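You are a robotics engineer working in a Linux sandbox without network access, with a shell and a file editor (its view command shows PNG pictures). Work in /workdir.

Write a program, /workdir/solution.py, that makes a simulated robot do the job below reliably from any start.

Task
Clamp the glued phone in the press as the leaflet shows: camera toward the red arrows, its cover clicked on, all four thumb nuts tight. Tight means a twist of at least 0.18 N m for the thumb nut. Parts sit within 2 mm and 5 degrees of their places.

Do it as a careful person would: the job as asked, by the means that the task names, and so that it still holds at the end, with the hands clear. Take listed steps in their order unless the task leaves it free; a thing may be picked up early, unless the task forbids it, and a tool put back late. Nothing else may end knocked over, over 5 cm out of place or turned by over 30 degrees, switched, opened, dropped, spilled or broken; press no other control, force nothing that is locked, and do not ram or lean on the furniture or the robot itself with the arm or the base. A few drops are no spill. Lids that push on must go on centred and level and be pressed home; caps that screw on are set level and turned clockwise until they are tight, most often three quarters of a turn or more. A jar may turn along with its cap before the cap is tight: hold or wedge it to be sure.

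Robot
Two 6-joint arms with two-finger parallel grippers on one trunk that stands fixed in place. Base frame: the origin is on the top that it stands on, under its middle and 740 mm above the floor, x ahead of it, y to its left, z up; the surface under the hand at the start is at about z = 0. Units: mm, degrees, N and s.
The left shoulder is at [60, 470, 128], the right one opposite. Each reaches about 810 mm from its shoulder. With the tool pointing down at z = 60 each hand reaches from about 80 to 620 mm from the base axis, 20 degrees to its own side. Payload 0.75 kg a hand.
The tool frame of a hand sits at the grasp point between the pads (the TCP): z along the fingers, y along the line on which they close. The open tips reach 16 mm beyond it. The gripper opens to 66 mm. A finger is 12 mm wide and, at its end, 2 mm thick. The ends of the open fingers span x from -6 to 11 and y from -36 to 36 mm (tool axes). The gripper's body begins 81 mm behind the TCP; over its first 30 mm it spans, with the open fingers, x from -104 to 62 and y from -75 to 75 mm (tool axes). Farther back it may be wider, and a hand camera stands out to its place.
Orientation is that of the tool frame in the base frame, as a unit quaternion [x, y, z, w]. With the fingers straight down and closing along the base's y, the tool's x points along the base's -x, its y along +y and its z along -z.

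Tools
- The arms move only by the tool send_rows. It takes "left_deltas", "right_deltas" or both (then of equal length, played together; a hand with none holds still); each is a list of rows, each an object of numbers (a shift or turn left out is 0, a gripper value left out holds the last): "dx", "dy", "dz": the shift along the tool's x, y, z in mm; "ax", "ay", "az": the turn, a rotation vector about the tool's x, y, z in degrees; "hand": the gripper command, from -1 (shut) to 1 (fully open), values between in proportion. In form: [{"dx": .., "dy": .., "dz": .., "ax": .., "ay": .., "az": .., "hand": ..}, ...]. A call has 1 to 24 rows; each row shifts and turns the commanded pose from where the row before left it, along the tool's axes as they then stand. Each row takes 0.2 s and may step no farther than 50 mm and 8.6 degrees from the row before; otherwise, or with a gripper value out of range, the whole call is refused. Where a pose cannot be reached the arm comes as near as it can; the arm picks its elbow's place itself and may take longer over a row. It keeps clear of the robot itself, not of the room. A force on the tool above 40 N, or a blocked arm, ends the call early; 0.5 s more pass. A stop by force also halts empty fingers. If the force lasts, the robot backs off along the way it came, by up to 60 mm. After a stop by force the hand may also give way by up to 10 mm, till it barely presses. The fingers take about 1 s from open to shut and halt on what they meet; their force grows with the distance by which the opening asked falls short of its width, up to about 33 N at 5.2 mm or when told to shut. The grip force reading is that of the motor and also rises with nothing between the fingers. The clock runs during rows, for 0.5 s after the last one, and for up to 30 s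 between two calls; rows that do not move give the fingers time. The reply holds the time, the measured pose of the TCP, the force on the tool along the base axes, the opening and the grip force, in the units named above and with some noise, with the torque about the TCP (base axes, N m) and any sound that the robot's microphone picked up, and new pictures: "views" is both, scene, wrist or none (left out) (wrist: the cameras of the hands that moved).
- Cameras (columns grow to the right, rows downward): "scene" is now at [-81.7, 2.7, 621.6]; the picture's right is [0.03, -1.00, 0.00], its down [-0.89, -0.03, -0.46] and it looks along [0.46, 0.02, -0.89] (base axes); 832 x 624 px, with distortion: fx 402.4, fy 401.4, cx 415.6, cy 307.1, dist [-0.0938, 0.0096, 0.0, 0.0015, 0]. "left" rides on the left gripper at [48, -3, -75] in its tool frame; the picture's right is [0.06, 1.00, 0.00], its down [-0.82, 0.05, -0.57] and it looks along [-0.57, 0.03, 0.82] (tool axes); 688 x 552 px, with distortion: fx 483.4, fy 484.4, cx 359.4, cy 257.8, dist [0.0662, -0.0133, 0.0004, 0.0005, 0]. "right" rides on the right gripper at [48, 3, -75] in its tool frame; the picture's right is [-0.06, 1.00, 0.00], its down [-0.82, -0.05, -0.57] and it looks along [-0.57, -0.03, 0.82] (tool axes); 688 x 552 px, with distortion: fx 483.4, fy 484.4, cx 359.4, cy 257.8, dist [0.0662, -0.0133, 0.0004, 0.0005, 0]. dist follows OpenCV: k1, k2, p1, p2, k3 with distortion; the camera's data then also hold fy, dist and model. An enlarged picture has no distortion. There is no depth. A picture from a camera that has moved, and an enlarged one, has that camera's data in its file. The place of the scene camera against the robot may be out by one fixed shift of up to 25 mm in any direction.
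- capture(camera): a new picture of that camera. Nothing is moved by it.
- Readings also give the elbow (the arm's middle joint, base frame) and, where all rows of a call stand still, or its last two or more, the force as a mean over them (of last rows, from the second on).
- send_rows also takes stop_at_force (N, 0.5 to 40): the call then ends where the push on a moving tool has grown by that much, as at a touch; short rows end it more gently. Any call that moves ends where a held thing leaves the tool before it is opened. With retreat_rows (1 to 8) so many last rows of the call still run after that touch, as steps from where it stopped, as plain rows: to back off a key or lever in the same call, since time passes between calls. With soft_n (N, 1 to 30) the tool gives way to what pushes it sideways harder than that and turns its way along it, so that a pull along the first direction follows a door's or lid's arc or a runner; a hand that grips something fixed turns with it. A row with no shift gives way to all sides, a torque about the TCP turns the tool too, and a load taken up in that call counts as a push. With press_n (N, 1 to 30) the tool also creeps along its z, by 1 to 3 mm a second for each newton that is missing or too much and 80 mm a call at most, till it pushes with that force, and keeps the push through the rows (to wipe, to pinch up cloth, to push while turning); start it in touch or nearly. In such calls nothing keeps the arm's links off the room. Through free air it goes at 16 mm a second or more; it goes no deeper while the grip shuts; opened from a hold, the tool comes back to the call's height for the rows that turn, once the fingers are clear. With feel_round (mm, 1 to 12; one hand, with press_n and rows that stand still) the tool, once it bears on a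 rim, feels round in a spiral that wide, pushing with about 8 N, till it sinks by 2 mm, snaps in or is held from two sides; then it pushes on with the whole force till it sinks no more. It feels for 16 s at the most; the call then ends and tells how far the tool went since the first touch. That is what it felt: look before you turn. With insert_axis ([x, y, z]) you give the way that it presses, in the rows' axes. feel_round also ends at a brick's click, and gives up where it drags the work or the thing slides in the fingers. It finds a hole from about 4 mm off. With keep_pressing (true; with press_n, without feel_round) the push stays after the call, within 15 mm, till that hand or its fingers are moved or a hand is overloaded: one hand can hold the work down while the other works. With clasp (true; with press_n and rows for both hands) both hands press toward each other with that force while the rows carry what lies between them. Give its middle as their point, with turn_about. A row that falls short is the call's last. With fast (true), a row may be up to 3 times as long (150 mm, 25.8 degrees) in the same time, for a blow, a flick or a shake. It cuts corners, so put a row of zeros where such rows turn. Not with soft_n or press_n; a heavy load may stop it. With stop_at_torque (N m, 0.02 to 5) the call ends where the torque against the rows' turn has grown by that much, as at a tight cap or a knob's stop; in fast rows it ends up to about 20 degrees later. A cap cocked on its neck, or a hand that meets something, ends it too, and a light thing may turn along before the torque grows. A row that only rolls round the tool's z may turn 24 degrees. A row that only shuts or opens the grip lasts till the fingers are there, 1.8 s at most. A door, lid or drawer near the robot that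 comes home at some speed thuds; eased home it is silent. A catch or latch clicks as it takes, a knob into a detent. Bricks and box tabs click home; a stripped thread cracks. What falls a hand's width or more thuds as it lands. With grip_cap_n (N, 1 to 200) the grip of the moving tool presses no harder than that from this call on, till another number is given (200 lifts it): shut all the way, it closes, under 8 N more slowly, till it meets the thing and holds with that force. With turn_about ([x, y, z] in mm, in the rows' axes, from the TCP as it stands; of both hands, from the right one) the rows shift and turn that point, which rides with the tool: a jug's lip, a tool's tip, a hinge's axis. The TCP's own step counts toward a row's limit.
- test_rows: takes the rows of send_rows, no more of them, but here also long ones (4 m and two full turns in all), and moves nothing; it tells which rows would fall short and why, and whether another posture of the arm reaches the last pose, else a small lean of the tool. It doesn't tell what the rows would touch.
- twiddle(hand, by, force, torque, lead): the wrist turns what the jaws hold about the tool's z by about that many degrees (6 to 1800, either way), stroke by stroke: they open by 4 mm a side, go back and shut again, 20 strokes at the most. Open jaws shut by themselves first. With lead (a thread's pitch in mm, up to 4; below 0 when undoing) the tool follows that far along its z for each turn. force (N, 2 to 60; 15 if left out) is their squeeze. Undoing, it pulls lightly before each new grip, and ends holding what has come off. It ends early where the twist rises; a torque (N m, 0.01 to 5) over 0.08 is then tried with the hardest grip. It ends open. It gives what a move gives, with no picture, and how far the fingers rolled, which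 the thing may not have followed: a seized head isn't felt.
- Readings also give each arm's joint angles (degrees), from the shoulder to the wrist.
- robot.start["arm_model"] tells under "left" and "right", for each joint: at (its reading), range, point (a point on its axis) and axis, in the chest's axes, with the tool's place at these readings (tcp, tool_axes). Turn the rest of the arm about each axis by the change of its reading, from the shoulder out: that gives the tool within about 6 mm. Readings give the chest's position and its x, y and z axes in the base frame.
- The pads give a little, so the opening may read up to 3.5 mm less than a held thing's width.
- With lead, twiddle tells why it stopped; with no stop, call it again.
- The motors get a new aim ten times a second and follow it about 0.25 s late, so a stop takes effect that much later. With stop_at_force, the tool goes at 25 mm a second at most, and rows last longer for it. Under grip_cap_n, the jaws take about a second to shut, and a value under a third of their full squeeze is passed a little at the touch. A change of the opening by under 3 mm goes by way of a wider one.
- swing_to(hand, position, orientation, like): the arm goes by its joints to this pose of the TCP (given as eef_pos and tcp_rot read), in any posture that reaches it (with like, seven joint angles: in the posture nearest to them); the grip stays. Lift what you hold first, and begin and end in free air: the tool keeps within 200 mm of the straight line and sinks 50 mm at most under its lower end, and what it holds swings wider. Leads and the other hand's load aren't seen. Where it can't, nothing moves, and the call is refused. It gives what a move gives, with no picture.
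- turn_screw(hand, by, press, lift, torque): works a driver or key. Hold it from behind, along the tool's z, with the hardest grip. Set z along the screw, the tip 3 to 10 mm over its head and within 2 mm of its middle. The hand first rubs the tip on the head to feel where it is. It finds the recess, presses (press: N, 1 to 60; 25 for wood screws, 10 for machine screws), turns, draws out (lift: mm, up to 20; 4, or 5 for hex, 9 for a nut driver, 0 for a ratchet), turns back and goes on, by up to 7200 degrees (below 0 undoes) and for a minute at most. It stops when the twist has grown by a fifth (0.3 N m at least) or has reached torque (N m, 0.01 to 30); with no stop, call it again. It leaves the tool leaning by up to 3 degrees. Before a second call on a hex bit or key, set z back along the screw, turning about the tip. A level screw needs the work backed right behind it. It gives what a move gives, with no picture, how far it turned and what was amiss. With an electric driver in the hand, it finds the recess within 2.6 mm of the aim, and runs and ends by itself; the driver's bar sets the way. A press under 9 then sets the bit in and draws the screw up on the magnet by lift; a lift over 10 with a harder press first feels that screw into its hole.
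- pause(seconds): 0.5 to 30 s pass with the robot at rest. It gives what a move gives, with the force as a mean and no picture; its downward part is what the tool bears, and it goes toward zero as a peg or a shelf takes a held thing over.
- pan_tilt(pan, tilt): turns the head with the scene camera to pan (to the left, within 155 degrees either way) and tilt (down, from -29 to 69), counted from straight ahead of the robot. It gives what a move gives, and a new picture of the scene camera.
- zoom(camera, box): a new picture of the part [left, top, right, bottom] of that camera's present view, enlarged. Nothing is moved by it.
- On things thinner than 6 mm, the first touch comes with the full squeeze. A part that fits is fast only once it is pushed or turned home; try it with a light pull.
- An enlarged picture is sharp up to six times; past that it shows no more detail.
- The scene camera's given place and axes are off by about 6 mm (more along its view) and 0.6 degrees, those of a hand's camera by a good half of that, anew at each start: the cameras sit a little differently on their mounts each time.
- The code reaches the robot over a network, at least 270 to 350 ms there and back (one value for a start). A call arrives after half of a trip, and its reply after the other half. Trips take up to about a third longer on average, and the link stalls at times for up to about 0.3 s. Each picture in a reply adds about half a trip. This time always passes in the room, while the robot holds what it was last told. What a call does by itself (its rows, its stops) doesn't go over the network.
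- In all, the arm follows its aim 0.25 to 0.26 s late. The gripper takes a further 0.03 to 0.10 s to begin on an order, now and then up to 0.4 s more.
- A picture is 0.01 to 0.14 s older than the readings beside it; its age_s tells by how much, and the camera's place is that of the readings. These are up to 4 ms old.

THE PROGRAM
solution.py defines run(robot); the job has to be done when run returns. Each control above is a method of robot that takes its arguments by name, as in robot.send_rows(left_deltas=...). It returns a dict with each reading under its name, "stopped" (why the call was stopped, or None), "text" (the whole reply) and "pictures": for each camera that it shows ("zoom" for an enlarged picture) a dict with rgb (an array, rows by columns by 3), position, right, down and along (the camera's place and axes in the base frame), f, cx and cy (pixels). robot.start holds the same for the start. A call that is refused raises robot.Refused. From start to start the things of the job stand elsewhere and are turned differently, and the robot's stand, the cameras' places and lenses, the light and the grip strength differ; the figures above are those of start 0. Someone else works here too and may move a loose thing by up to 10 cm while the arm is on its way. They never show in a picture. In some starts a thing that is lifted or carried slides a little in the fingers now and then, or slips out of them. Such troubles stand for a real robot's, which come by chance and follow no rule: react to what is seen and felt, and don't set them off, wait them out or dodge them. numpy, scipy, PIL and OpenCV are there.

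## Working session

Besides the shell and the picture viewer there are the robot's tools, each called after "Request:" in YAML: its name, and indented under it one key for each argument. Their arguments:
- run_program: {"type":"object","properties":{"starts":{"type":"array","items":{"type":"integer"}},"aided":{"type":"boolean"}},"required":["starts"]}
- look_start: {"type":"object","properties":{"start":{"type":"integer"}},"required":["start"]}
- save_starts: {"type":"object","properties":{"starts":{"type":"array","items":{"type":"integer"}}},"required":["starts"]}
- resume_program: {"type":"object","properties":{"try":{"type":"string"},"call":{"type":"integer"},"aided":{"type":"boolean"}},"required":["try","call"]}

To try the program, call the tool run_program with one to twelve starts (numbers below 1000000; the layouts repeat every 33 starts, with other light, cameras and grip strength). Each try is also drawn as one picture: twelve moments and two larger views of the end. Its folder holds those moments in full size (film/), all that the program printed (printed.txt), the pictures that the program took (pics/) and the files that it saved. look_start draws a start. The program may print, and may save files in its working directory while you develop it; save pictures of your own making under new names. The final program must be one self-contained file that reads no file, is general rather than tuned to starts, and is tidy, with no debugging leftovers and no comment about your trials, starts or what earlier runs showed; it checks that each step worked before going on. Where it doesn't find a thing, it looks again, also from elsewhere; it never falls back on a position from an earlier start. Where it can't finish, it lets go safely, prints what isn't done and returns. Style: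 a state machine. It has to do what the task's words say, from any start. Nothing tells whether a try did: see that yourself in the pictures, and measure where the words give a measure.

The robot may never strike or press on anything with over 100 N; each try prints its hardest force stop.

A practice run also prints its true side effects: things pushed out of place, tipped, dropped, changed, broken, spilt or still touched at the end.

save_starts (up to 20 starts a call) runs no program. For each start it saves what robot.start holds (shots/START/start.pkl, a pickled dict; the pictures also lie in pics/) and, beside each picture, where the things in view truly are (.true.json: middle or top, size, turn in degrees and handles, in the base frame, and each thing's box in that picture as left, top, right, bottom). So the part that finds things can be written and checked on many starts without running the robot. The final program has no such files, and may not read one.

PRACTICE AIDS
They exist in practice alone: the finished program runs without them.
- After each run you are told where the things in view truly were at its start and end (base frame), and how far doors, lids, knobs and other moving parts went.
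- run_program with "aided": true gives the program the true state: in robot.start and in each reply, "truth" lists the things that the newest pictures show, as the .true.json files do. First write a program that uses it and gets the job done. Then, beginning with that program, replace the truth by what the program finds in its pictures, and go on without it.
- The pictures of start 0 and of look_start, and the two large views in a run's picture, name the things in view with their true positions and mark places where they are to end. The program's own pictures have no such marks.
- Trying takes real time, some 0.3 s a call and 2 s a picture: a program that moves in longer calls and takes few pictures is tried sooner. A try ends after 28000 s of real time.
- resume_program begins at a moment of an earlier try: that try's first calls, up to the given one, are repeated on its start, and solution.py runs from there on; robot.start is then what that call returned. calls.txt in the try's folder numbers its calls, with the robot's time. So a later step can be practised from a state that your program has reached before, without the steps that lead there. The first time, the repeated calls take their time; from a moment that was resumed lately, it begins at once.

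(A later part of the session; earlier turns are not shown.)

```bash
cd /workdir && wc -l dev/src/*.py dev/*.py && cat dev/src/00_head.py dev/src/10_geometry.py dev/src/20_vision.py
```

```text
    10 dev/src/00_head.py
    90 dev/src/10_geometry.py
   250 dev/src/20_vision.py
   126 dev/src/30_models.py
   322 dev/src/40_arm.py
    75 dev/src/50_calib.py
   316 dev/src/55_bench.py
   129 dev/src/60_plan.py
   346 dev/src/70_job.py
    11 dev/a1.py
    95 dev/ba.py
    27 dev/ba2.py
    11 dev/build.py
    48 dev/cal.py
    20 dev/cases.py
   130 dev/core.py
    22 dev/e1.py
    31 dev/e2.py
    19 dev/e3.py
    22 dev/e4.py
    30 dev/e5.py
     9 dev/ed.py
    43 dev/fing.py
    59 dev/hooks.py
    28 dev/kin.py
    47 dev/lib0.py
    84 dev/lib1.py
    15 dev/plot.py
    47 dev/vis0.py
    65 dev/wrap.py
    30 dev/x1.py
    54 dev/x2.py
    24 dev/x3.py
    21 dev/x4.py
    44 dev/x5.py
    20 dev/xs.py
  2720 total
"""Clamp the glued phone in the press, step by step as the leaflet shows.

Units are mm, degrees, N and s; poses are 4 x 4 matrices in the base frame.
"""
from itertools import islice, product

import cv2
import numpy as np
from scipy.spatial import ConvexHull
from scipy.spatial.transform import Rotation
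# ---------------------------------------------------------------------------
# Geometry
# ---------------------------------------------------------------------------

DOWN = np.diag([-1.0, 1.0, -1.0, 1.0])


def shift(x=0.0, y=0.0, z=0.0):
    pose = np.eye(4)
    pose[:3, 3] = x, y, z
    return pose


def turn(x=0.0, y=0.0, z=0.0):
    """The pose that turns by this rotation vector."""
    pose = np.eye(4)
    pose[:3, :3] = cv2.Rodrigues(np.radians([x, y, z], dtype=float))[0]
    return pose


def framed(axes, origin):
    """The pose with these (nearly orthonormal) axes and this origin."""
    u, _, vt = np.linalg.svd(np.array(axes, float).T)
    pose = shift(*origin)
    pose[:3, :3] = u @ vt
    return pose


def inverse(pose):
    back = np.eye(4)
    back[:3, :3] = pose[:3, :3].T
    back[:3, 3] = -pose[:3, :3].T @ pose[:3, 3]
    return back


def carry(pose, points):
    return np.asarray(points, float) @ pose[:3, :3].T + pose[:3, 3]


def rotation_vector(matrix):
    return Rotation.from_matrix(matrix[:3, :3]).as_rotvec(degrees=True)


def difference(goal, pose):
    """The shift and the turn, along the base axes, that lead from pose to goal."""
    return np.r_[goal[:3, 3] - pose[:3, 3], rotation_vector(goal[:3, :3] @ pose[:3, :3].T)]


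def nudged(pose, step):
    """The pose after a shift and a turn about its own origin, along the base axes."""
    moved = turn(*step[3:]) @ pose
    moved[:3, 3] = pose[:3, 3] + step[:3]
    return moved


def turning(axis, lever):
    """The shift and the turn that one degree about the axis gives at the end of this lever."""
    return np.r_[np.cross(axis, lever) * np.pi / 180, axis]


def heading(pose):
    return np.degrees(np.arctan2(pose[1, 0], pose[0, 0]))


def tilt(pose):
    """How far the pose's z axis is from the vertical, either way up."""
    return np.degrees(np.arccos(min(1.0, abs(pose[2, 2]))))


def wrapped(angle, period=360.0):
    return (angle + period / 2) % period - period / 2


def box(x0, x1, y0, y1, z0, z1):
    return np.array([[x, y, z] for x in (x0, x1) for y in (y0, y1) for z in {z0, z1}], float)


def circle(radius, z, x=0.0, y=0.0, count=32):
    angles = np.arange(count) * 2 * np.pi / count
    return np.c_[x + radius * np.cos(angles), y + radius * np.sin(angles), np.full(count, float(z))]


def oblong(length, width, radius, z):
    """A level rectangle with rounded corners."""
    arcs = []
    for quarter, (sx, sy) in enumerate(((1, 1), (-1, 1), (-1, -1), (1, -1))):
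        angles = np.radians(90 * quarter + np.linspace(0, 90, 6))
        arcs.append(np.c_[sx * (length / 2 - radius) + radius * np.cos(angles),
                          sy * (width / 2 - radius) + radius * np.sin(angles), np.full(6, float(z))])
    return np.vstack(arcs)
# ---------------------------------------------------------------------------
# Vision: fitting the outlines of known shapes to the edges in a picture
# ---------------------------------------------------------------------------

BRIGHT = np.array([1, 1, 1]) / 3
DARK = -BRIGHT
RED = np.array([1, -0.5, -0.5])


class View:
    """A picture, freed of the camera's colour cast `white`, with its lens and with the camera's pose."""

    def __init__(self, picture, pose, white=1.0):
        self.rgb = (np.asarray(picture["rgb"]) / white).astype(np.float32)
        self.height, self.width = self.rgb.shape[:2]
        self.pose, self.blurs = pose, {}
        self.focal = np.array([picture["f"], picture.get("fy", picture["f"])], float)
        self.centre = np.array([picture["cx"], picture["cy"]], float)
        self.lens = np.array(picture.get("dist", [0] * 5), float)

    @staticmethod
    def given_pose(picture):
        return framed([picture["right"], picture["down"], picture["along"]], picture["position"])

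    @property
    def eye(self):
        return self.pose[:3, 3]

    def local(self, points):
        return (np.asarray(points, float) - self.eye) @ self.pose[:3, :3]

    def pixels(self, points):
        local = self.local(points)
        depth = np.maximum(local[..., 2], 1)
        x, y = local[..., 0] / depth, local[..., 1] / depth
        k1, k2, p1, p2, k3 = self.lens
        r2 = np.minimum(x * x + y * y, 2.5)
        gain = 1 + r2 * (k1 + r2 * (k2 + r2 * k3))
        bent = np.stack([x * gain + 2 * p1 * x * y + p2 * (r2 + 2 * x * x),
                         y * gain + p1 * (r2 + 2 * y * y) + 2 * p2 * x * y], -1)
        return bent * self.focal + self.centre

    def pixels_per_mm(self, point):
        return self.focal[0] / max(self.local(point)[2], 1)

    def inside(self, pixels, border=0):
        return ((pixels >= border) & (pixels <= np.array([self.width, self.height]) - 1 - border)).all(-1)

    def sample(self, pixels, image=None):
        pixels = np.asarray(pixels, np.float32)
        return cv2.remap(self.rgb if image is None else image, pixels[..., 0], pixels[..., 1],
                         cv2.INTER_LINEAR, borderMode=cv2.BORDER_REPLICATE)

    def colours_at(self, points):
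        return self.sample(self.pixels(points)[None])[0]

    def blurred(self, sigma):
        if sigma not in self.blurs:
            self.blurs[sigma] = cv2.GaussianBlur(self.rgb, (0, 0), sigma)
        return self.blurs[sigma]

    def box_round(self, points):
        """The box in the picture, 4 to 3 and at most a sixfold enlargement, that holds these points."""
        pixels = self.pixels(points)
        low, high = pixels.min(0), pixels.max(0)
        full = np.array([self.width, self.height], float)
        half = full * np.clip(((high - low) / full).max(), 1 / 6, 0.9) / 2
        middle = np.clip((low + high) / 2, half, full - half)
        return [int(round(v)) for v in (*(middle - half), *(middle + half))]


class Body:
    """A convex solid, or a flat patch that is seen from the side `facing`.

    Its outline is looked for if `edged`; `tint` weighs the colours so that the inside
    is the brighter side (None: any contrast); the outline lower than `above` is left out,
    and the true one may be off by `roughness`.
    """

    def __init__(self, points, tint=None, facing=None, edged=True, above=-np.inf, roughness=0.2):
        self.points = np.asarray(points, float)
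        self.tint, self.facing, self.edged, self.above, self.roughness = tint, facing, edged, above, roughness
        self.planes = None if facing is not None else np.unique(ConvexHull(self.points).equations.round(5), axis=0)
        self.middle = (self.points.min(0) + self.points.max(0)) / 2
        self.radius = np.linalg.norm(self.points - self.middle, axis=1).max()

    def moved(self, pose):
        facing = None if self.facing is None else pose[:3, :3] @ self.facing
        return Body(carry(pose, self.points), self.tint, facing, self.edged, self.above, self.roughness)

    def hides(self, eye, rays, lengths, margin):
        """Which of these rays from the eye pass through the body, grown by the margin, before their ends."""
        result = np.zeros(len(rays), bool)
        if self.planes is None:
            return result
        toward = self.middle - eye
        near = toward @ toward - (rays @ toward) ** 2 < (self.radius + 2 * margin) ** 2
        if near.any():
            slope = rays[near] @ self.planes[:, :3].T + 1e-9
            crossing = (margin - self.planes[:, :3] @ eye - self.planes[:, 3]) / slope
            enters = np.where(slope < 0, crossing, 0).max(1)
            leaves = np.where(slope > 0, crossing, np.inf).min(1)
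            result[near] = (enters < leaves) & (enters < lengths[near] - 4 * margin - 0.5)
        return result

    def outline(self, view, pose, spacing):
        """Points along the silhouette, and a step onward from each, in the body's own frame."""
        local = view.local(carry(pose, self.points))
        flat = local[:, :2] / np.maximum(local[:, 2:], 1) * view.focal
        first = cv2.convexHull(flat.astype(np.float32), returnPoints=False)[:, 0]
        second = np.roll(first, -1)
        lengths = np.linalg.norm(flat[second] - flat[first], axis=1)
        ends = np.cumsum(lengths)
        count = int(np.clip(ends[-1] / spacing, 10, 160))
        along = (np.arange(count) + 0.5) * ends[-1] / count
        side = np.searchsorted(ends, along)
        left = ends[side] - along
        edges = (self.points[second] - self.points[first])[side]
        points = self.points[second][side] - edges * (left / lengths[side])[:, None]
        corner = (lengths[side] > 12) & (np.minimum(left, lengths[side] - left) < 2)
        keep = ~corner & (points[:, 2] >= self.above)
        return points[keep], edges[keep] * 0.01


class Outline:
    """The visible silhouette points of a shape (a list of bodies) at some pose."""

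    def __init__(self, view, shape, pose, blockers=(), spacing=5):
        eye = carry(inverse(pose), view.eye)
        margin = 2.5 / view.pixels_per_mm(pose[:3, 3])
        parts = [(np.zeros((0, 3)), np.zeros((0, 3)), np.zeros((0, 4)))]
        for body in shape:
            if not body.edged or (body.facing is not None and (eye - body.points[0]) @ body.facing <= 0):
                continue
            points, steps = body.outline(view, pose, spacing)
            places, others = carry(pose, points), [other for other in shape if other is not body]
            seen = view.inside(view.pixels(places), 4) & ~hidden(view, places, [(others, pose)], margin)
            tint = np.zeros(3) if body.tint is None else body.tint
            parts.append((points[seen], steps[seen], np.tile([*tint, body.roughness], (seen.sum(), 1))))
        points, steps, traits = (np.vstack(column) for column in zip(*parts))
        seen = ~hidden(view, carry(pose, points), blockers, margin + 0.7)
        self.points, self.tints, self.roughness = points[seen], traits[seen, :3], traits[seen, 3]
        self.pixels = view.pixels(carry(pose, self.points))
        along = view.pixels(carry(pose, self.points + steps[seen])) - self.pixels
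        along /= np.linalg.norm(along, axis=1, keepdims=True) + 1e-12
        self.along, self.normals = along, np.c_[along[:, 1], -along[:, 0]]

    def contrast(self, step):
        """Edge strength from the colour step (inside less outside) at each point."""
        tinted = np.einsum("n...c,nc->n...", step, self.tints)
        plain = np.sqrt((step * step).mean(-1))
        return np.where(self.tints.any(1).reshape((-1,) + (1,) * (plain.ndim - 1)), tinted, plain)

    def best_shift(self, view, radius):
        """The shift in the picture, within the radius, that lays the outline on the most contrast."""
        stride = max(1.5, radius / 14)
        grid = np.arange(-radius, radius + 0.01, stride)
        shifts = np.stack(np.meshgrid(grid, grid), -1).reshape(-1, 2)
        image = view.blurred(round(0.8 * stride, 1))
        places, across = self.pixels[:, None] + shifts, self.normals[:, None] * stride
        step = view.sample(places - across, image) - view.sample(places + across, image)
        score = np.clip(self.contrast(step), -25, 25).sum(0)
        return shifts[np.argmax(score * (1 - 0.15 * (shifts ** 2).sum(1) / radius ** 2))]

    def nearest_edges(self, view, reach):
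        """How far out along its normal each point's edge lies, and how strong that is."""
        offsets = np.arange(-reach - 2, reach + 2.01, 0.5)
        places = self.pixels[:, None] + self.normals[:, None] * offsets[:, None]
        profile = sum(view.sample(places + self.along[:, None] * side) for side in (-1.3, 0, 1.3)) / 3
        strength = self.contrast(profile[:, :-4] - profile[:, 4:])
        profile = 255 * (profile / 255) ** 1.5
        slope = cv2.GaussianBlur(self.contrast(profile[:, :-4] - profile[:, 4:]), (5, 1), 1.0)
        offsets = offsets[3:-3]
        peaks = (slope[:, 1:-1] >= slope[:, :-2]) & (slope[:, 1:-1] > slope[:, 2:])
        strength = np.where(peaks, strength[:, 1:-1], 0)
        best = np.argmax(np.sqrt(np.maximum(strength, 0)) * np.exp(-0.4 * (offsets / reach) ** 2), 1)
        rows = np.arange(len(best))
        before, peak, after = slope[rows, best], slope[rows, best + 1], slope[rows, best + 2]
        fraction = np.clip((before - after) / np.minimum(before - 2 * peak + after, -1e-6), -1, 1)
        return offsets[best] + 0.25 * fraction, strength[rows, best]


def hidden(view, points, blockers, margin):
    """Which points are hidden by the blockers, a list of (shape, pose)."""
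    result = np.zeros(len(points), bool)
    for shape, pose in blockers:
        back = inverse(pose)
        eye = carry(back, view.eye)
        rays = carry(back, points) - eye
        lengths = np.linalg.norm(rays, axis=1)
        rays /= lengths[:, None]
        for body in shape:
            result |= body.hides(eye, rays, lengths, margin)
    return result


def fit(view, shape, guess, spread, blockers=(), search=0.0, slack=1.5):
    """The shape's pose that fits the picture, and the share of its outline that lies on edges.

    `spread` says how far the guess may be out (three shifts, three turns, base axes), `search`
    how many mm to look around for the shape, `slack` how many mm its outline may then still be off.
    """
    spread = np.asarray(spread, float) + 1e-3
    scale = view.pixels_per_mm(guess[:3, 3])
    pose = guess

    def rates(points):
        places = carry(pose, points)
        base = view.pixels(places)
        by_shift = np.stack([view.pixels(places + 0.1 * axis) - base for axis in np.eye(3)], -1) / 0.1
        by_turn = np.cross((places - pose[:3, 3])[:, None], by_shift) * np.pi / 180
        return np.concatenate([by_shift, by_turn], -1)

    if search:
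        outline = Outline(view, shape, pose, blockers, 8)
        if len(outline.points) < 8:
            return guess, 0.0
        rate = rates(outline.points).mean(0) * spread
        move = rate.T @ np.linalg.solve(rate @ rate.T, outline.best_shift(view, search * scale))
        pose = nudged(pose, move * spread)
    reach = max(slack * scale, 3.0)
    for reach in [*np.geomspace(reach, 3, 2 + int(np.log(reach / 3) / 0.5)), 3]:
        outline = Outline(view, shape, pose, blockers)
        if len(outline.points) < 8:
            return guess, 0.0
        play = np.maximum(1.2, outline.roughness * scale)
        offsets, strength = outline.nearest_edges(view, max(reach, 1.5 * play.max()))
        edges = outline.pixels + outline.normals * offsets[:, None]
        trust = np.clip((strength - 5) / 10, 0, 1) / ((play / 3) ** 2 * max(1, len(edges) / 40))
        rate = np.einsum("nk,nkj->nj", outline.normals, rates(outline.points))
        for softness in (0.6, 0.3, 0.2, 0.2):
            misses = ((edges - view.pixels(carry(pose, outline.points))) * outline.normals).sum(1)
            weights = trust / (1 + (misses / np.maximum(softness * reach, 0.6 * play)) ** 2)
            matrix = rate.T @ (rate * weights[:, None]) + np.diag(spread ** -2)
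            pull = rate.T @ (weights * misses) + difference(guess, pose) / spread ** 2
            pose = nudged(pose, np.linalg.solve(matrix, pull))
    return pose, float(np.mean((np.abs(misses) < play) & (strength > 8)))


def best_fit(view, shape, guess, spread, blockers=(), search=5.0):
    """The best of several fits, each of which starts more freely than the one before."""
    best = guess, 0.0
    for wide, slack, turns in ((0, 1, 0), (search, 1, 0), (0, 1.5, 1), (search, 2.5, 1)):
        pose = fit(view, shape, guess, np.multiply(spread, [1, 1, 1] + [turns] * 3), blockers, wide, slack)[0]
        pose, share = fit(view, shape, pose, spread, blockers, slack=0.6)
        if share > best[1] + 0.04:
            best = pose, share
        if best[1] > 0.9:
            break
    return best
```

```bash
cd /workdir && cat dev/src/30_models.py dev/src/40_arm.py
```

```text
# ---------------------------------------------------------------------------
# The things of the job, and the hand
# ---------------------------------------------------------------------------

UP = np.array([0.0, 0.0, 1.0])
MAT_TOP = 6.0
PLATE_TOP = 16.0
STUDS = [(-35.0, 48.0), (35.0, 48.0), (35.0, -48.0), (-35.0, -48.0)]
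STUD_HEIGHT = 51.0
GUIDE_HEIGHT = 11.0


def press_shape():
    """The press, from the middle of its plate's top; its red arrows point along x."""
    def block(x0, x1, y0, y1):
        top = GUIDE_HEIGHT
        return np.vstack([box(x0, x1, y0, y1, 0, top - 2), box(x0 + 2, x1 - 2, y0 + 2, y1 - 2, top, top)])

    shape = [Body(box(-79, 79, -65.1, 65.1, -10, 0), BRIGHT, above=-0.01)]
    for side in (1, -1):
        shape.append(Body([[77, 50 * side, 0], [60, 59 * side, 0], [60, 41 * side, 0]], RED, UP))
        shape.append(Body(block(62.5, 68.5, -16, 16) * [side, 1, 1], RED if side > 0 else DARK))
        shape += [Body(block(45, 55, 30, 36) * [end, side, 1], DARK) for end in (1, -1)]
    for x, y in STUDS:
        shape.append(Body(np.vstack([circle(3, 0, x, y, 16), circle(3, STUD_HEIGHT - 1.5, x, y, 16),
                                     circle(1.9, STUD_HEIGHT, x, y, 16)])))
    return shape


PRESS = press_shape()

# The mat, from the middle of its top, and the pegs that stand on it.
MAT = [Body(oblong(292, 599.2, 12, 0), np.array([0.5, -1.5, 1.0]), UP)]
PEGS = [circle(2.5, height, x, -108 - 52 * place) for x, height in ((-109, 9), (-57, 5)) for place in range(4)]
LEAFLET_LEAN = 27.0


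class Kind:
    """A kind of part. Its frame lies in its middle, with x along its length or z along its hole.

    `colour` gives its hue, how far that may be out, and its least and greatest saturation.
    `marks` are outlines on its top; `token` is a spot whose brightness tells its two ends apart.
    It may lie on a `riser` of that height. The fingertips hold it `grip` above its underside.
    """

    def __init__(self, name, size, colour, corner=None, marks=(), token=None, roughness=0.2, riser=0, grip=1.5):
        self.name, self.colour, self.token, self.riser, self.grip = name, colour, token, riser, grip
        self.round, self.pale = corner is None, colour[1] == 180
        self.length, self.width, self.height = size
        self.top, self.drop = self.height / 2, max(0, 1 - grip)
        face = circle(self.width / 2, self.top) if self.round else oblong(self.length, self.width, corner, self.top)
        self.corners = np.vstack([face, face * [1, 1, -1]])
        self.shape = [Body(self.corners, roughness=roughness), Body(face, facing=UP, roughness=roughness)]
        self.shape += [Body(points + [0, 0, self.top], tint, UP) for points, tint in marks]


PALE = (0, 180, 0, 0.27)
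GREEN_PAD = Kind("green pad", (124, 59, 6), (139, 9, 0.55, 1), 7.2, riser=8)
PHONE = Kind("phone", (124, 59, 8), (0, 180, 0, 0.45), 7.8, token=((43, -8.5, 3), 1), riser=8,
             marks=[(oblong(116.9, 51.9, 4.5, -1.1), DARK), (box(34, 52, -21, 4, -1, -1), BRIGHT)])
COVER = Kind("cover", (120, 55, 1), PALE, 6.2, [(circle(4.6, 0, 53, 16), DARK)], token=((53, 16, 0.5), -1), riser=8,
             grip=-1.2)
ORANGE_PAD = Kind("orange pad", (98, 54, 10), (21, 8, 0.65, 1), 5.1)
BAR = Kind("bar", (119.8, 22, 9.8), (214, 14, 0.38, 1), 0.5, [(circle(3.7, 0, x), None) for x in (48, -48)],
           grip=4)
SLEEVE = Kind("sleeve", (14, 14, 24.8), PALE, marks=[(circle(3.5, 0), None)], grip=12)
RING = Kind("ring", (18.9, 18.9, 7.9), (1, 12, 0.4, 1), marks=[(circle(3.5, 0), None)])
NUT = Kind("nut", (25, 25, 13.6), (45, 17, 0.3, 0.92), marks=[(circle(3.4, 0), None)], roughness=0.7, grip=3)


class Seat:
    """Where a part belongs, in the press's frame.

    The part is still free of the press `entry` above its seat, and goes in by itself as far as `rest`.
    It counts as in if it is within `play` sideways and no corner is more than `proud` too high.
    """

    def __init__(self, kind, x, y, floor, clear, yaw=0, rest=0, play=2.0, proud=1.8):
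        self.kind, self.pose = kind, shift(x, y, floor + kind.top) @ turn(z=yaw)
        self.entry, self.rest, self.play, self.proud = clear - floor, rest, play, proud


def leaflet_steps():
    """The seats in the leaflet's order, step by step."""
    return [[Seat(GREEN_PAD, 0, 0, 0, GUIDE_HEIGHT)],
            [Seat(PHONE, 0, 0, 6, GUIDE_HEIGHT)],
            [Seat(COVER, 0, 0, 13, 14)],
            [Seat(ORANGE_PAD, 0, 0, 14, 14, play=1.2)],
            [Seat(SLEEVE, x, y, 0, STUD_HEIGHT) for x, y in STUDS],
            [Seat(BAR, x, 0, 25, STUD_HEIGHT, yaw=90, play=3, proud=5) for x in (35, -35)],
            [Seat(RING, x, y, 35, STUD_HEIGHT) for x, y in STUDS],
            [Seat(NUT, x, y, 43, STUD_HEIGHT, rest=6, proud=0.9) for x, y in STUDS]]


# Sections through a finger in the tool's frame: z, x from and to, y from and to (counted from its pad).
FINGER = [(16, -1.75, 8.24, -0.14, 1.45), (-10, -10.9, 13.5, 1.0, 12.8), (-60, -30, 26, 2.0, 34)]
TIP = np.array([3.0, 0.0, 16.0])


def fingers_shape(opening):
    shape = []
    for side in (1, -1):
        rings = [box(x0, x1, y0 + opening / 2, y1 + opening / 2, z, z) * [1, side, 1] for z, x0, x1, y0, y1 in FINGER]
        shape += [Body(np.vstack(pair), DARK) for pair in zip(rings, rings[1:])]
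    return shape


def finger_points(opening):
    """Points on the skin of both fingers."""
    sections = np.array(FINGER)[::-1]
    points = []
    for z in (16, 12, 7, 0, -10, -22, -35, -48):
        x0, x1, y0, y1 = (np.interp(z, sections[:, 0], column) for column in sections[:, 1:].T)
        points += [(x, side * (y + opening / 2), z) for x in np.linspace(x0, x1, 4) for y in (y0, y1) for side in (1, -1)]
    return np.array(points)


def hand_points():
    """Points on the skin of the gripper's rail, of its two camera housings and of the wrist."""
    blocks = [(-36, 32, -75, 75, -115, -81), (-104, -36, -24, 24, -125, -81), (32, 62, -15, 15, -100, -68),
              (-36, 36, -36, 36, -235, -115)]
    return np.array([(x, y, z) for x0, x1, y0, y1, z0, z1 in blocks for x in np.linspace(x0, x1, 5)
                     for y in np.linspace(y0, y1, 5) for z in np.linspace(z0, z1, 3)])


HAND = hand_points()
# ---------------------------------------------------------------------------
# The arms
# ---------------------------------------------------------------------------

JOINTS = [0, 1, 3, 4, 5, 6]
FULL_OPENING = 66.0
LOWEST_ANGLES = np.array([-165, -60, 30, -80, 20, -168])
HIGHEST_ANGLES = np.array([165, 66, 170, 80, 121, 168])
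ELBOW_LIMIT = 485.0
BEARING = np.array([False, True, True, False, False, False])
LEARNING = np.array([0.4, 0.4, 0.15, 0.15, 0.15, 0.15])


class Setback(Exception):
    """A step did not go as planned."""


class Chain:
    """The kinematics of one arm."""

    def __init__(self, model, chest):
        self.home = np.array(model["at"], float)[JOINTS]
        self.points = np.array(model["point"], float)[JOINTS] + chest
        axes = np.array(model["axis"], float)[JOINTS]
        self.axes = axes / np.linalg.norm(axes, axis=1, keepdims=True)
        self.tool = framed(model["tool_axes"], np.array(model["tcp"]) + chest)

    def links(self, angles):
        """The tool's pose, and a point and the direction of each joint's axis."""
        pose, points, axes = np.eye(4), [], []
        for point, axis, angle in zip(self.points, self.axes, angles - self.home):
            points.append(carry(pose, point))
            axes.append(pose[:3, :3] @ axis)
            joint = turn(*(axis * angle))
            joint[:3, 3] = point - joint[:3, :3] @ point
            pose = pose @ joint
        return pose @ self.tool, np.array(points), np.array(axes)

    def forward(self, angles):
        return self.links(angles)[0]

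    def rates(self, angles, point=(0, 0, 0)):
        """The tool's pose, and how a point of the tool shifts and turns with each joint."""
        pose, points, axes = self.links(angles)
        return pose, np.vstack([np.cross(axes, carry(pose, point) - points).T * np.pi / 180, axes.T])

    def solve(self, goal, angles):
        for _ in range(30):
            pose, rates = self.rates(angles)
            step = np.linalg.solve(rates, difference(goal, pose))
            size = np.abs(step).max()
            angles = angles + step * min(1, 20 / max(size, 1e-9))
            if size < 0.01:
                return angles
        return None


class Arm:
    """One arm with its hand and camera.

    The joints' readings are out by fixed `offsets`, and each joint stops short of its command
    by a lag that depends on the way it came. Poses given to an arm are true ones.
    """

    def __init__(self, rig, side):
        start = rig.robot.start
        self.rig, self.side = rig, side
        self.sign = 1 if side == "left" else -1
        self.chain = Chain(start["arm_model"][side], np.array(start["chest position"], float).round())
        self.shoulder = self.chain.points[1]
        self.offsets, self.footing = np.zeros(6), np.eye(4)
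        self.lag_up = np.array([-0.16, 0.1, -0.1, -0.12, -0.28, -0.2])
        self.lag_down = np.array([0.19, 1.9, 0.8, 0.15, 0.25, 0.15])
        self.read(start)
        self.lose_track()
        self.mount = self.given_mount = inverse(self.reading) @ View.given_pose(start["pictures"][side])
        self.white = np.ones(3)

    def read(self, reply):
        """Take in a reply; the rough joint readings are sharpened with the reading of the tool's pose."""
        self.reading = shift(*reply[self.side + "_eef_pos"])
        self.reading[:3, :3] = Rotation.from_quat(reply[self.side + "_tcp_rot"]).as_matrix()
        self.opening = reply[self.side + "_gripper_width"]
        angles = np.array(reply[self.side + "_joint angles"], float)[JOINTS]
        pose, rates = self.chain.rates(angles)
        weights = np.array([10, 10, 10, 20, 20, 20.0])
        matrix = np.vstack([rates * weights[:, None], np.eye(6) * 28])
        misses = np.r_[difference(self.reading, pose) * weights, np.zeros(6)]
        self.angles = angles + np.linalg.lstsq(matrix, misses, rcond=None)[0]

    def lose_track(self):
        """After a stop the command is not known; it is then near where the arm stands."""
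        self.command, self.aims, self.adrift = self.reading, self.angles, True

    def tool_at(self, angles):
        return self.footing @ self.chain.forward(angles + self.offsets)

    @property
    def tool(self):
        return self.tool_at(self.angles)

    @property
    def fingers(self):
        return fingers_shape(self.opening), self.tool

    def angles_for(self, goal, near=None):
        """The readings at which the tool is truly at the goal; None if there are none."""
        if near is None:
            wrist = carry(goal, [0, 0, -200]) - self.shoulder
            if np.linalg.norm(wrist) > 603:
                return None
            bearing = np.degrees(np.arctan2(wrist[1], wrist[0]))
            half = np.degrees(np.arccos(np.linalg.norm(wrist) / 606))
            rise = np.degrees(np.arctan2(wrist[2], np.hypot(*wrist[:2])))
            near = np.array([-self.sign * bearing, 79 - rise - half, 11 + 2 * half, 0, 90 + rise - half, 0])
            near[5] = -self.sign * heading(inverse(self.chain.forward(near)) @ goal)
        angles = self.chain.solve(inverse(self.footing) @ goal, near + self.offsets)
        return None if angles is None else wrapped(angles - self.offsets)

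    def workable(self, angles):
        """Whether this posture keeps clear of the joints' ends, of a stretched arm and of the side wall."""
        if angles is None or not ((angles > LOWEST_ANGLES) & (angles < HIGHEST_ANGLES)).all():
            return False
        return self.sign * self.chain.links(angles)[1][2, 1] < ELBOW_LIMIT

    def way(self, goals, pace):
        """Joint readings along straight lines through the goals."""
        steps = [self.angles]
        for goal in goals:
            first, last = steps[-1], self.angles_for(goal)
            if last is None:
                raise Setback("a pose is out of reach")
            origin = self.tool_at(first)[:3, 3]
            line = goal[:3, 3] - origin
            spin = np.linalg.norm(difference(goal, self.tool_at(first))[3:])
            count = int(max(np.linalg.norm(line) / pace, spin / 6.2, np.abs(last - first).max() / 8)) + 1
            for share in np.interp(np.arange(1, count + 2) / (count + 1), [0, 0.1, 0.75, 1], [0, 0.07, 0.88, 1]):
                between = first + (last - first) * share
                pose = self.tool_at(between)
                pose[:3, 3] = origin + line * share
                angles = self.angles_for(pose, between)
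                steps.append(between if angles is None or np.abs(angles - between).max() > 45 else angles)
        return steps[1:]

    def rows_to(self, command):
        step = inverse(self.command) @ command
        spin = rotation_vector(step)
        count = int(max(np.linalg.norm(step[:3, 3]) / 48, np.linalg.norm(spin) / 8.4)) + 1
        self.command = command
        return [dict(zip(("dx", "dy", "dz", "ax", "ay", "az"),
                         map(float, (*(step[:3, 3] @ turn(*(spin * i / count))[:3, :3] / count), *(spin / count)))))
                for i in range(count)]

    def send(self, rows, **options):
        for first in range(0, len(rows), 24):
            reply = self.rig.call("send_rows", **{self.side + "_deltas": rows[first:first + 24]}, **options)
            trouble = reply["stopped"] or ("out of reach" in reply["text"] and "a row was out of reach")
            if trouble:
                self.lose_track()
                raise Setback(f"the {self.side} arm stopped: {trouble}")
        return reply

    def lag_scale(self, angles):
        """The shoulder's friction grows with the arm's reach."""
        reach = np.linalg.norm((self.chain.forward(angles)[:3, 3] - self.shoulder)[:2])
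        return np.array([1, (reach + 110) / 420, 1, 1, 1, 1])

    def drive(self, steps, opening=None, learn=True, **options):
        """Take the joints through these readings, with commands that make up for their lags.

        A joint that is to stand still is commanded to the middle of its dead band,
        but those that bear the arm's weight keep their commands.
        """
        rows, expected = [], self.angles
        for angles in steps:
            sense = np.sign(angles - expected) * (np.abs(angles - expected) > 0.02)
            expected, scale = np.where(sense, angles, expected), self.lag_scale(angles)
            up, down = self.lag_up, self.lag_down * scale
            aims = expected - (up + down + sense * (up - down)) / 2
            self.aims = np.where(BEARING & (sense == 0), self.aims, aims)
            rows += self.rows_to(self.chain.forward(self.aims))
        if opening is not None:
            rows[0]["hand"] = self.hand_value(opening)
        reply = self.send(rows + [{"dx": 0.0}], **options)
        if learn and not self.adrift:
            miss = LEARNING * np.clip(self.angles - expected, -0.8, 0.8)
            self.lag_up = self.lag_up + miss * (sense > 0)
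            self.lag_down = np.maximum(self.lag_down + miss * (sense < 0) / scale, self.lag_up + 0.1)
        return reply

    def go(self, *goals, pace=40, **options):
        self.drive(self.way(goals, pace), **options)

    def miss(self, goal, point):
        """How far a point of the tool, and the tool's heading, are from the goal's."""
        return np.r_[carry(goal, point) - carry(self.tool, point), difference(goal, self.tool)[5]]

    def edge(self, goal, point, down=True, wiggle=0.0, **options):
        """Edge a point of the tool to the goal's: sideways with the wrist alone, then down if told to.

        With a wiggle, the point also goes round in a circle of that radius.
        """
        miss = self.miss(goal, point)
        rates = self.chain.rates(self.angles + self.offsets, point)[1]

        def sideways(x, y, spin=0.0):
            return np.r_[0, 0, 0, np.linalg.solve(rates[[0, 1, 5], 3:], [x, y, spin])]

        first = self.angles + sideways(*miss[[0, 1, 3]])
        last = first
        if down and miss[2] < 0:
            last = self.angles_for(shift(z=miss[2]) @ self.tool_at(first), first)
            last[0] = first[0]
        count = int(-miss[2] / 4) + 2 if last is not first else 1
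        steps = [first + (last - first) * (1 - (1 - share) ** 1.5) for share in np.arange(1, count + 1) / count]
        if wiggle:
            steps += [last + sideways(x, y) for x, y, _ in np.tile(circle(wiggle, 0, count=6), (2, 1))] + [last]
        return self.drive(steps, **options)

    def settle(self, goal, point, within, spin, band, tries):
        """Bring a point of the tool straight over or under the goal's, within a band of heights.

        Where the wrist sticks, it is asked for more each time.
        """
        more = before = np.zeros(2)
        for _ in range(tries):
            miss = self.miss(goal, point)
            aside = np.hypot(*miss[:2])
            if aside < within and abs(miss[3]) < spin and abs(miss[2]) < band:
                return
            stuck = miss[:2] @ before > 0.6 * before @ before
            more, before = (more + 0.4 * miss[:2]) * stuck, miss[:2]
            if aside > 3 or miss[2] > band:
                self.go(shift(z=band / 2) @ goal, pace=10)
            else:
                self.edge(shift(*more, band / 2) @ goal, point, down=miss[2] < -band)

    @property
    def rolled(self):
        """How far clockwise the hand is told to stand."""
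        return -self.sign * self.aims[5]

    def roll_to(self, angle, opening=None, **options):
        """Set the fingers, if told to, and turn the hand about its axis; returns the twist against it at the end."""
        by = float(angle - self.rolled)
        count = int(abs(by) / 23.9) + 1
        self.aims, self.command = np.r_[self.aims[:5], -self.sign * angle], self.command @ turn(z=by)
        rows = [] if opening is None else [{"hand": self.hand_value(opening)}]
        return self.send(rows + [{"az": by / count}] * count + [{"az": 0.0}], **options)[self.side + "_moment"][2]

    def take_bearings(self):
        """Give an absolute command for where the arm stands, from which the rows count anew."""
        self.aims = self.angles - (self.lag_up + self.lag_down * self.lag_scale(self.angles)) / 2
        self.command, self.adrift = self.chain.forward(self.aims), False
        reply = self.rig.call("swing_to", hand=self.side, position=self.command[:3, 3].tolist(),
                              orientation=Rotation.from_matrix(self.command[:3, :3]).as_quat().tolist(),
                              like=np.insert(self.aims, 2, 0).tolist())
        if reply["stopped"]:
            self.lose_track()

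    @staticmethod
    def hand_value(opening):
        return float(np.clip(2 * opening / FULL_OPENING - 1, -1, 1))

    def set_opening(self, opening, **options):
        self.send([{"hand": self.hand_value(opening)}], **options)

    def look(self, points=None):
        """A picture of the hand's camera; enlarged on these points, if there are any."""
        if points is None:
            picture = self.rig.robot.capture(camera=self.side)["pictures"][self.side]
        else:
            frame = View(self.rig.robot.start["pictures"][self.side], self.tool @ self.mount).box_round(points)
            picture = self.rig.robot.zoom(camera=self.side, box=frame)["pictures"]["zoom"]
        return View(picture, self.tool @ self.mount, self.white)

    def looking_at(self, point, yaw, outward, sideways, height):
        """A workable pose from which the hand's camera, so high up, sees the point; None if there is none."""
        toward = point - self.shoulder
        for more in (0, 6, 12, 18):
            attitude = turn(z=np.degrees(np.arctan2(toward[1], toward[0]))) @ turn(x=sideways, y=-outward - more)
            attitude = attitude @ turn(z=yaw) @ DOWN
            eye, sight = carry(attitude, self.mount[:3, 3]), carry(attitude, [-0.42, 0, 0.91])
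            pose = shift(*(point - sight * (point[2] - height - eye[2]) / sight[2] - eye)) @ attitude
            if self.workable(self.angles_for(pose)):
                return pose
        return None


class Rig:
    """The robot: two arms and the scene camera."""

    def __init__(self, robot):
        self.robot = robot
        self.arms = [Arm(self, side) for side in ("left", "right")]
        self.scene, self.white = None, np.ones(3)
        self.sounds = []

    def call(self, name, **arguments):
        try:
            reply = getattr(self.robot, name)(**arguments)
        except self.robot.Refused as refusal:
            raise Setback(f"{name} was refused: {refusal}") from refusal
        for arm in self.arms:
            arm.read(reply)
        self.sounds.append(str(reply.get("heard", "")))
        return reply

    def aim_head(self, pan, tilt_down):
        picture = self.call("pan_tilt", pan=pan, tilt=tilt_down)["pictures"]["scene"]
        self.scene = View(picture, View.given_pose(picture))

    def look(self, points=None):
        """A picture of the scene camera; enlarged on these points, if there are any."""
        if points is None:
            picture = self.robot.capture(camera="scene")["pictures"]["scene"]
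        else:
            picture = self.robot.zoom(camera="scene", box=self.scene.box_round(points))["pictures"]["zoom"]
        return View(picture, self.scene.pose, self.white)

    def nearest_arm(self, point):
        return min(self.arms, key=lambda arm: np.linalg.norm(arm.shoulder - point))
```

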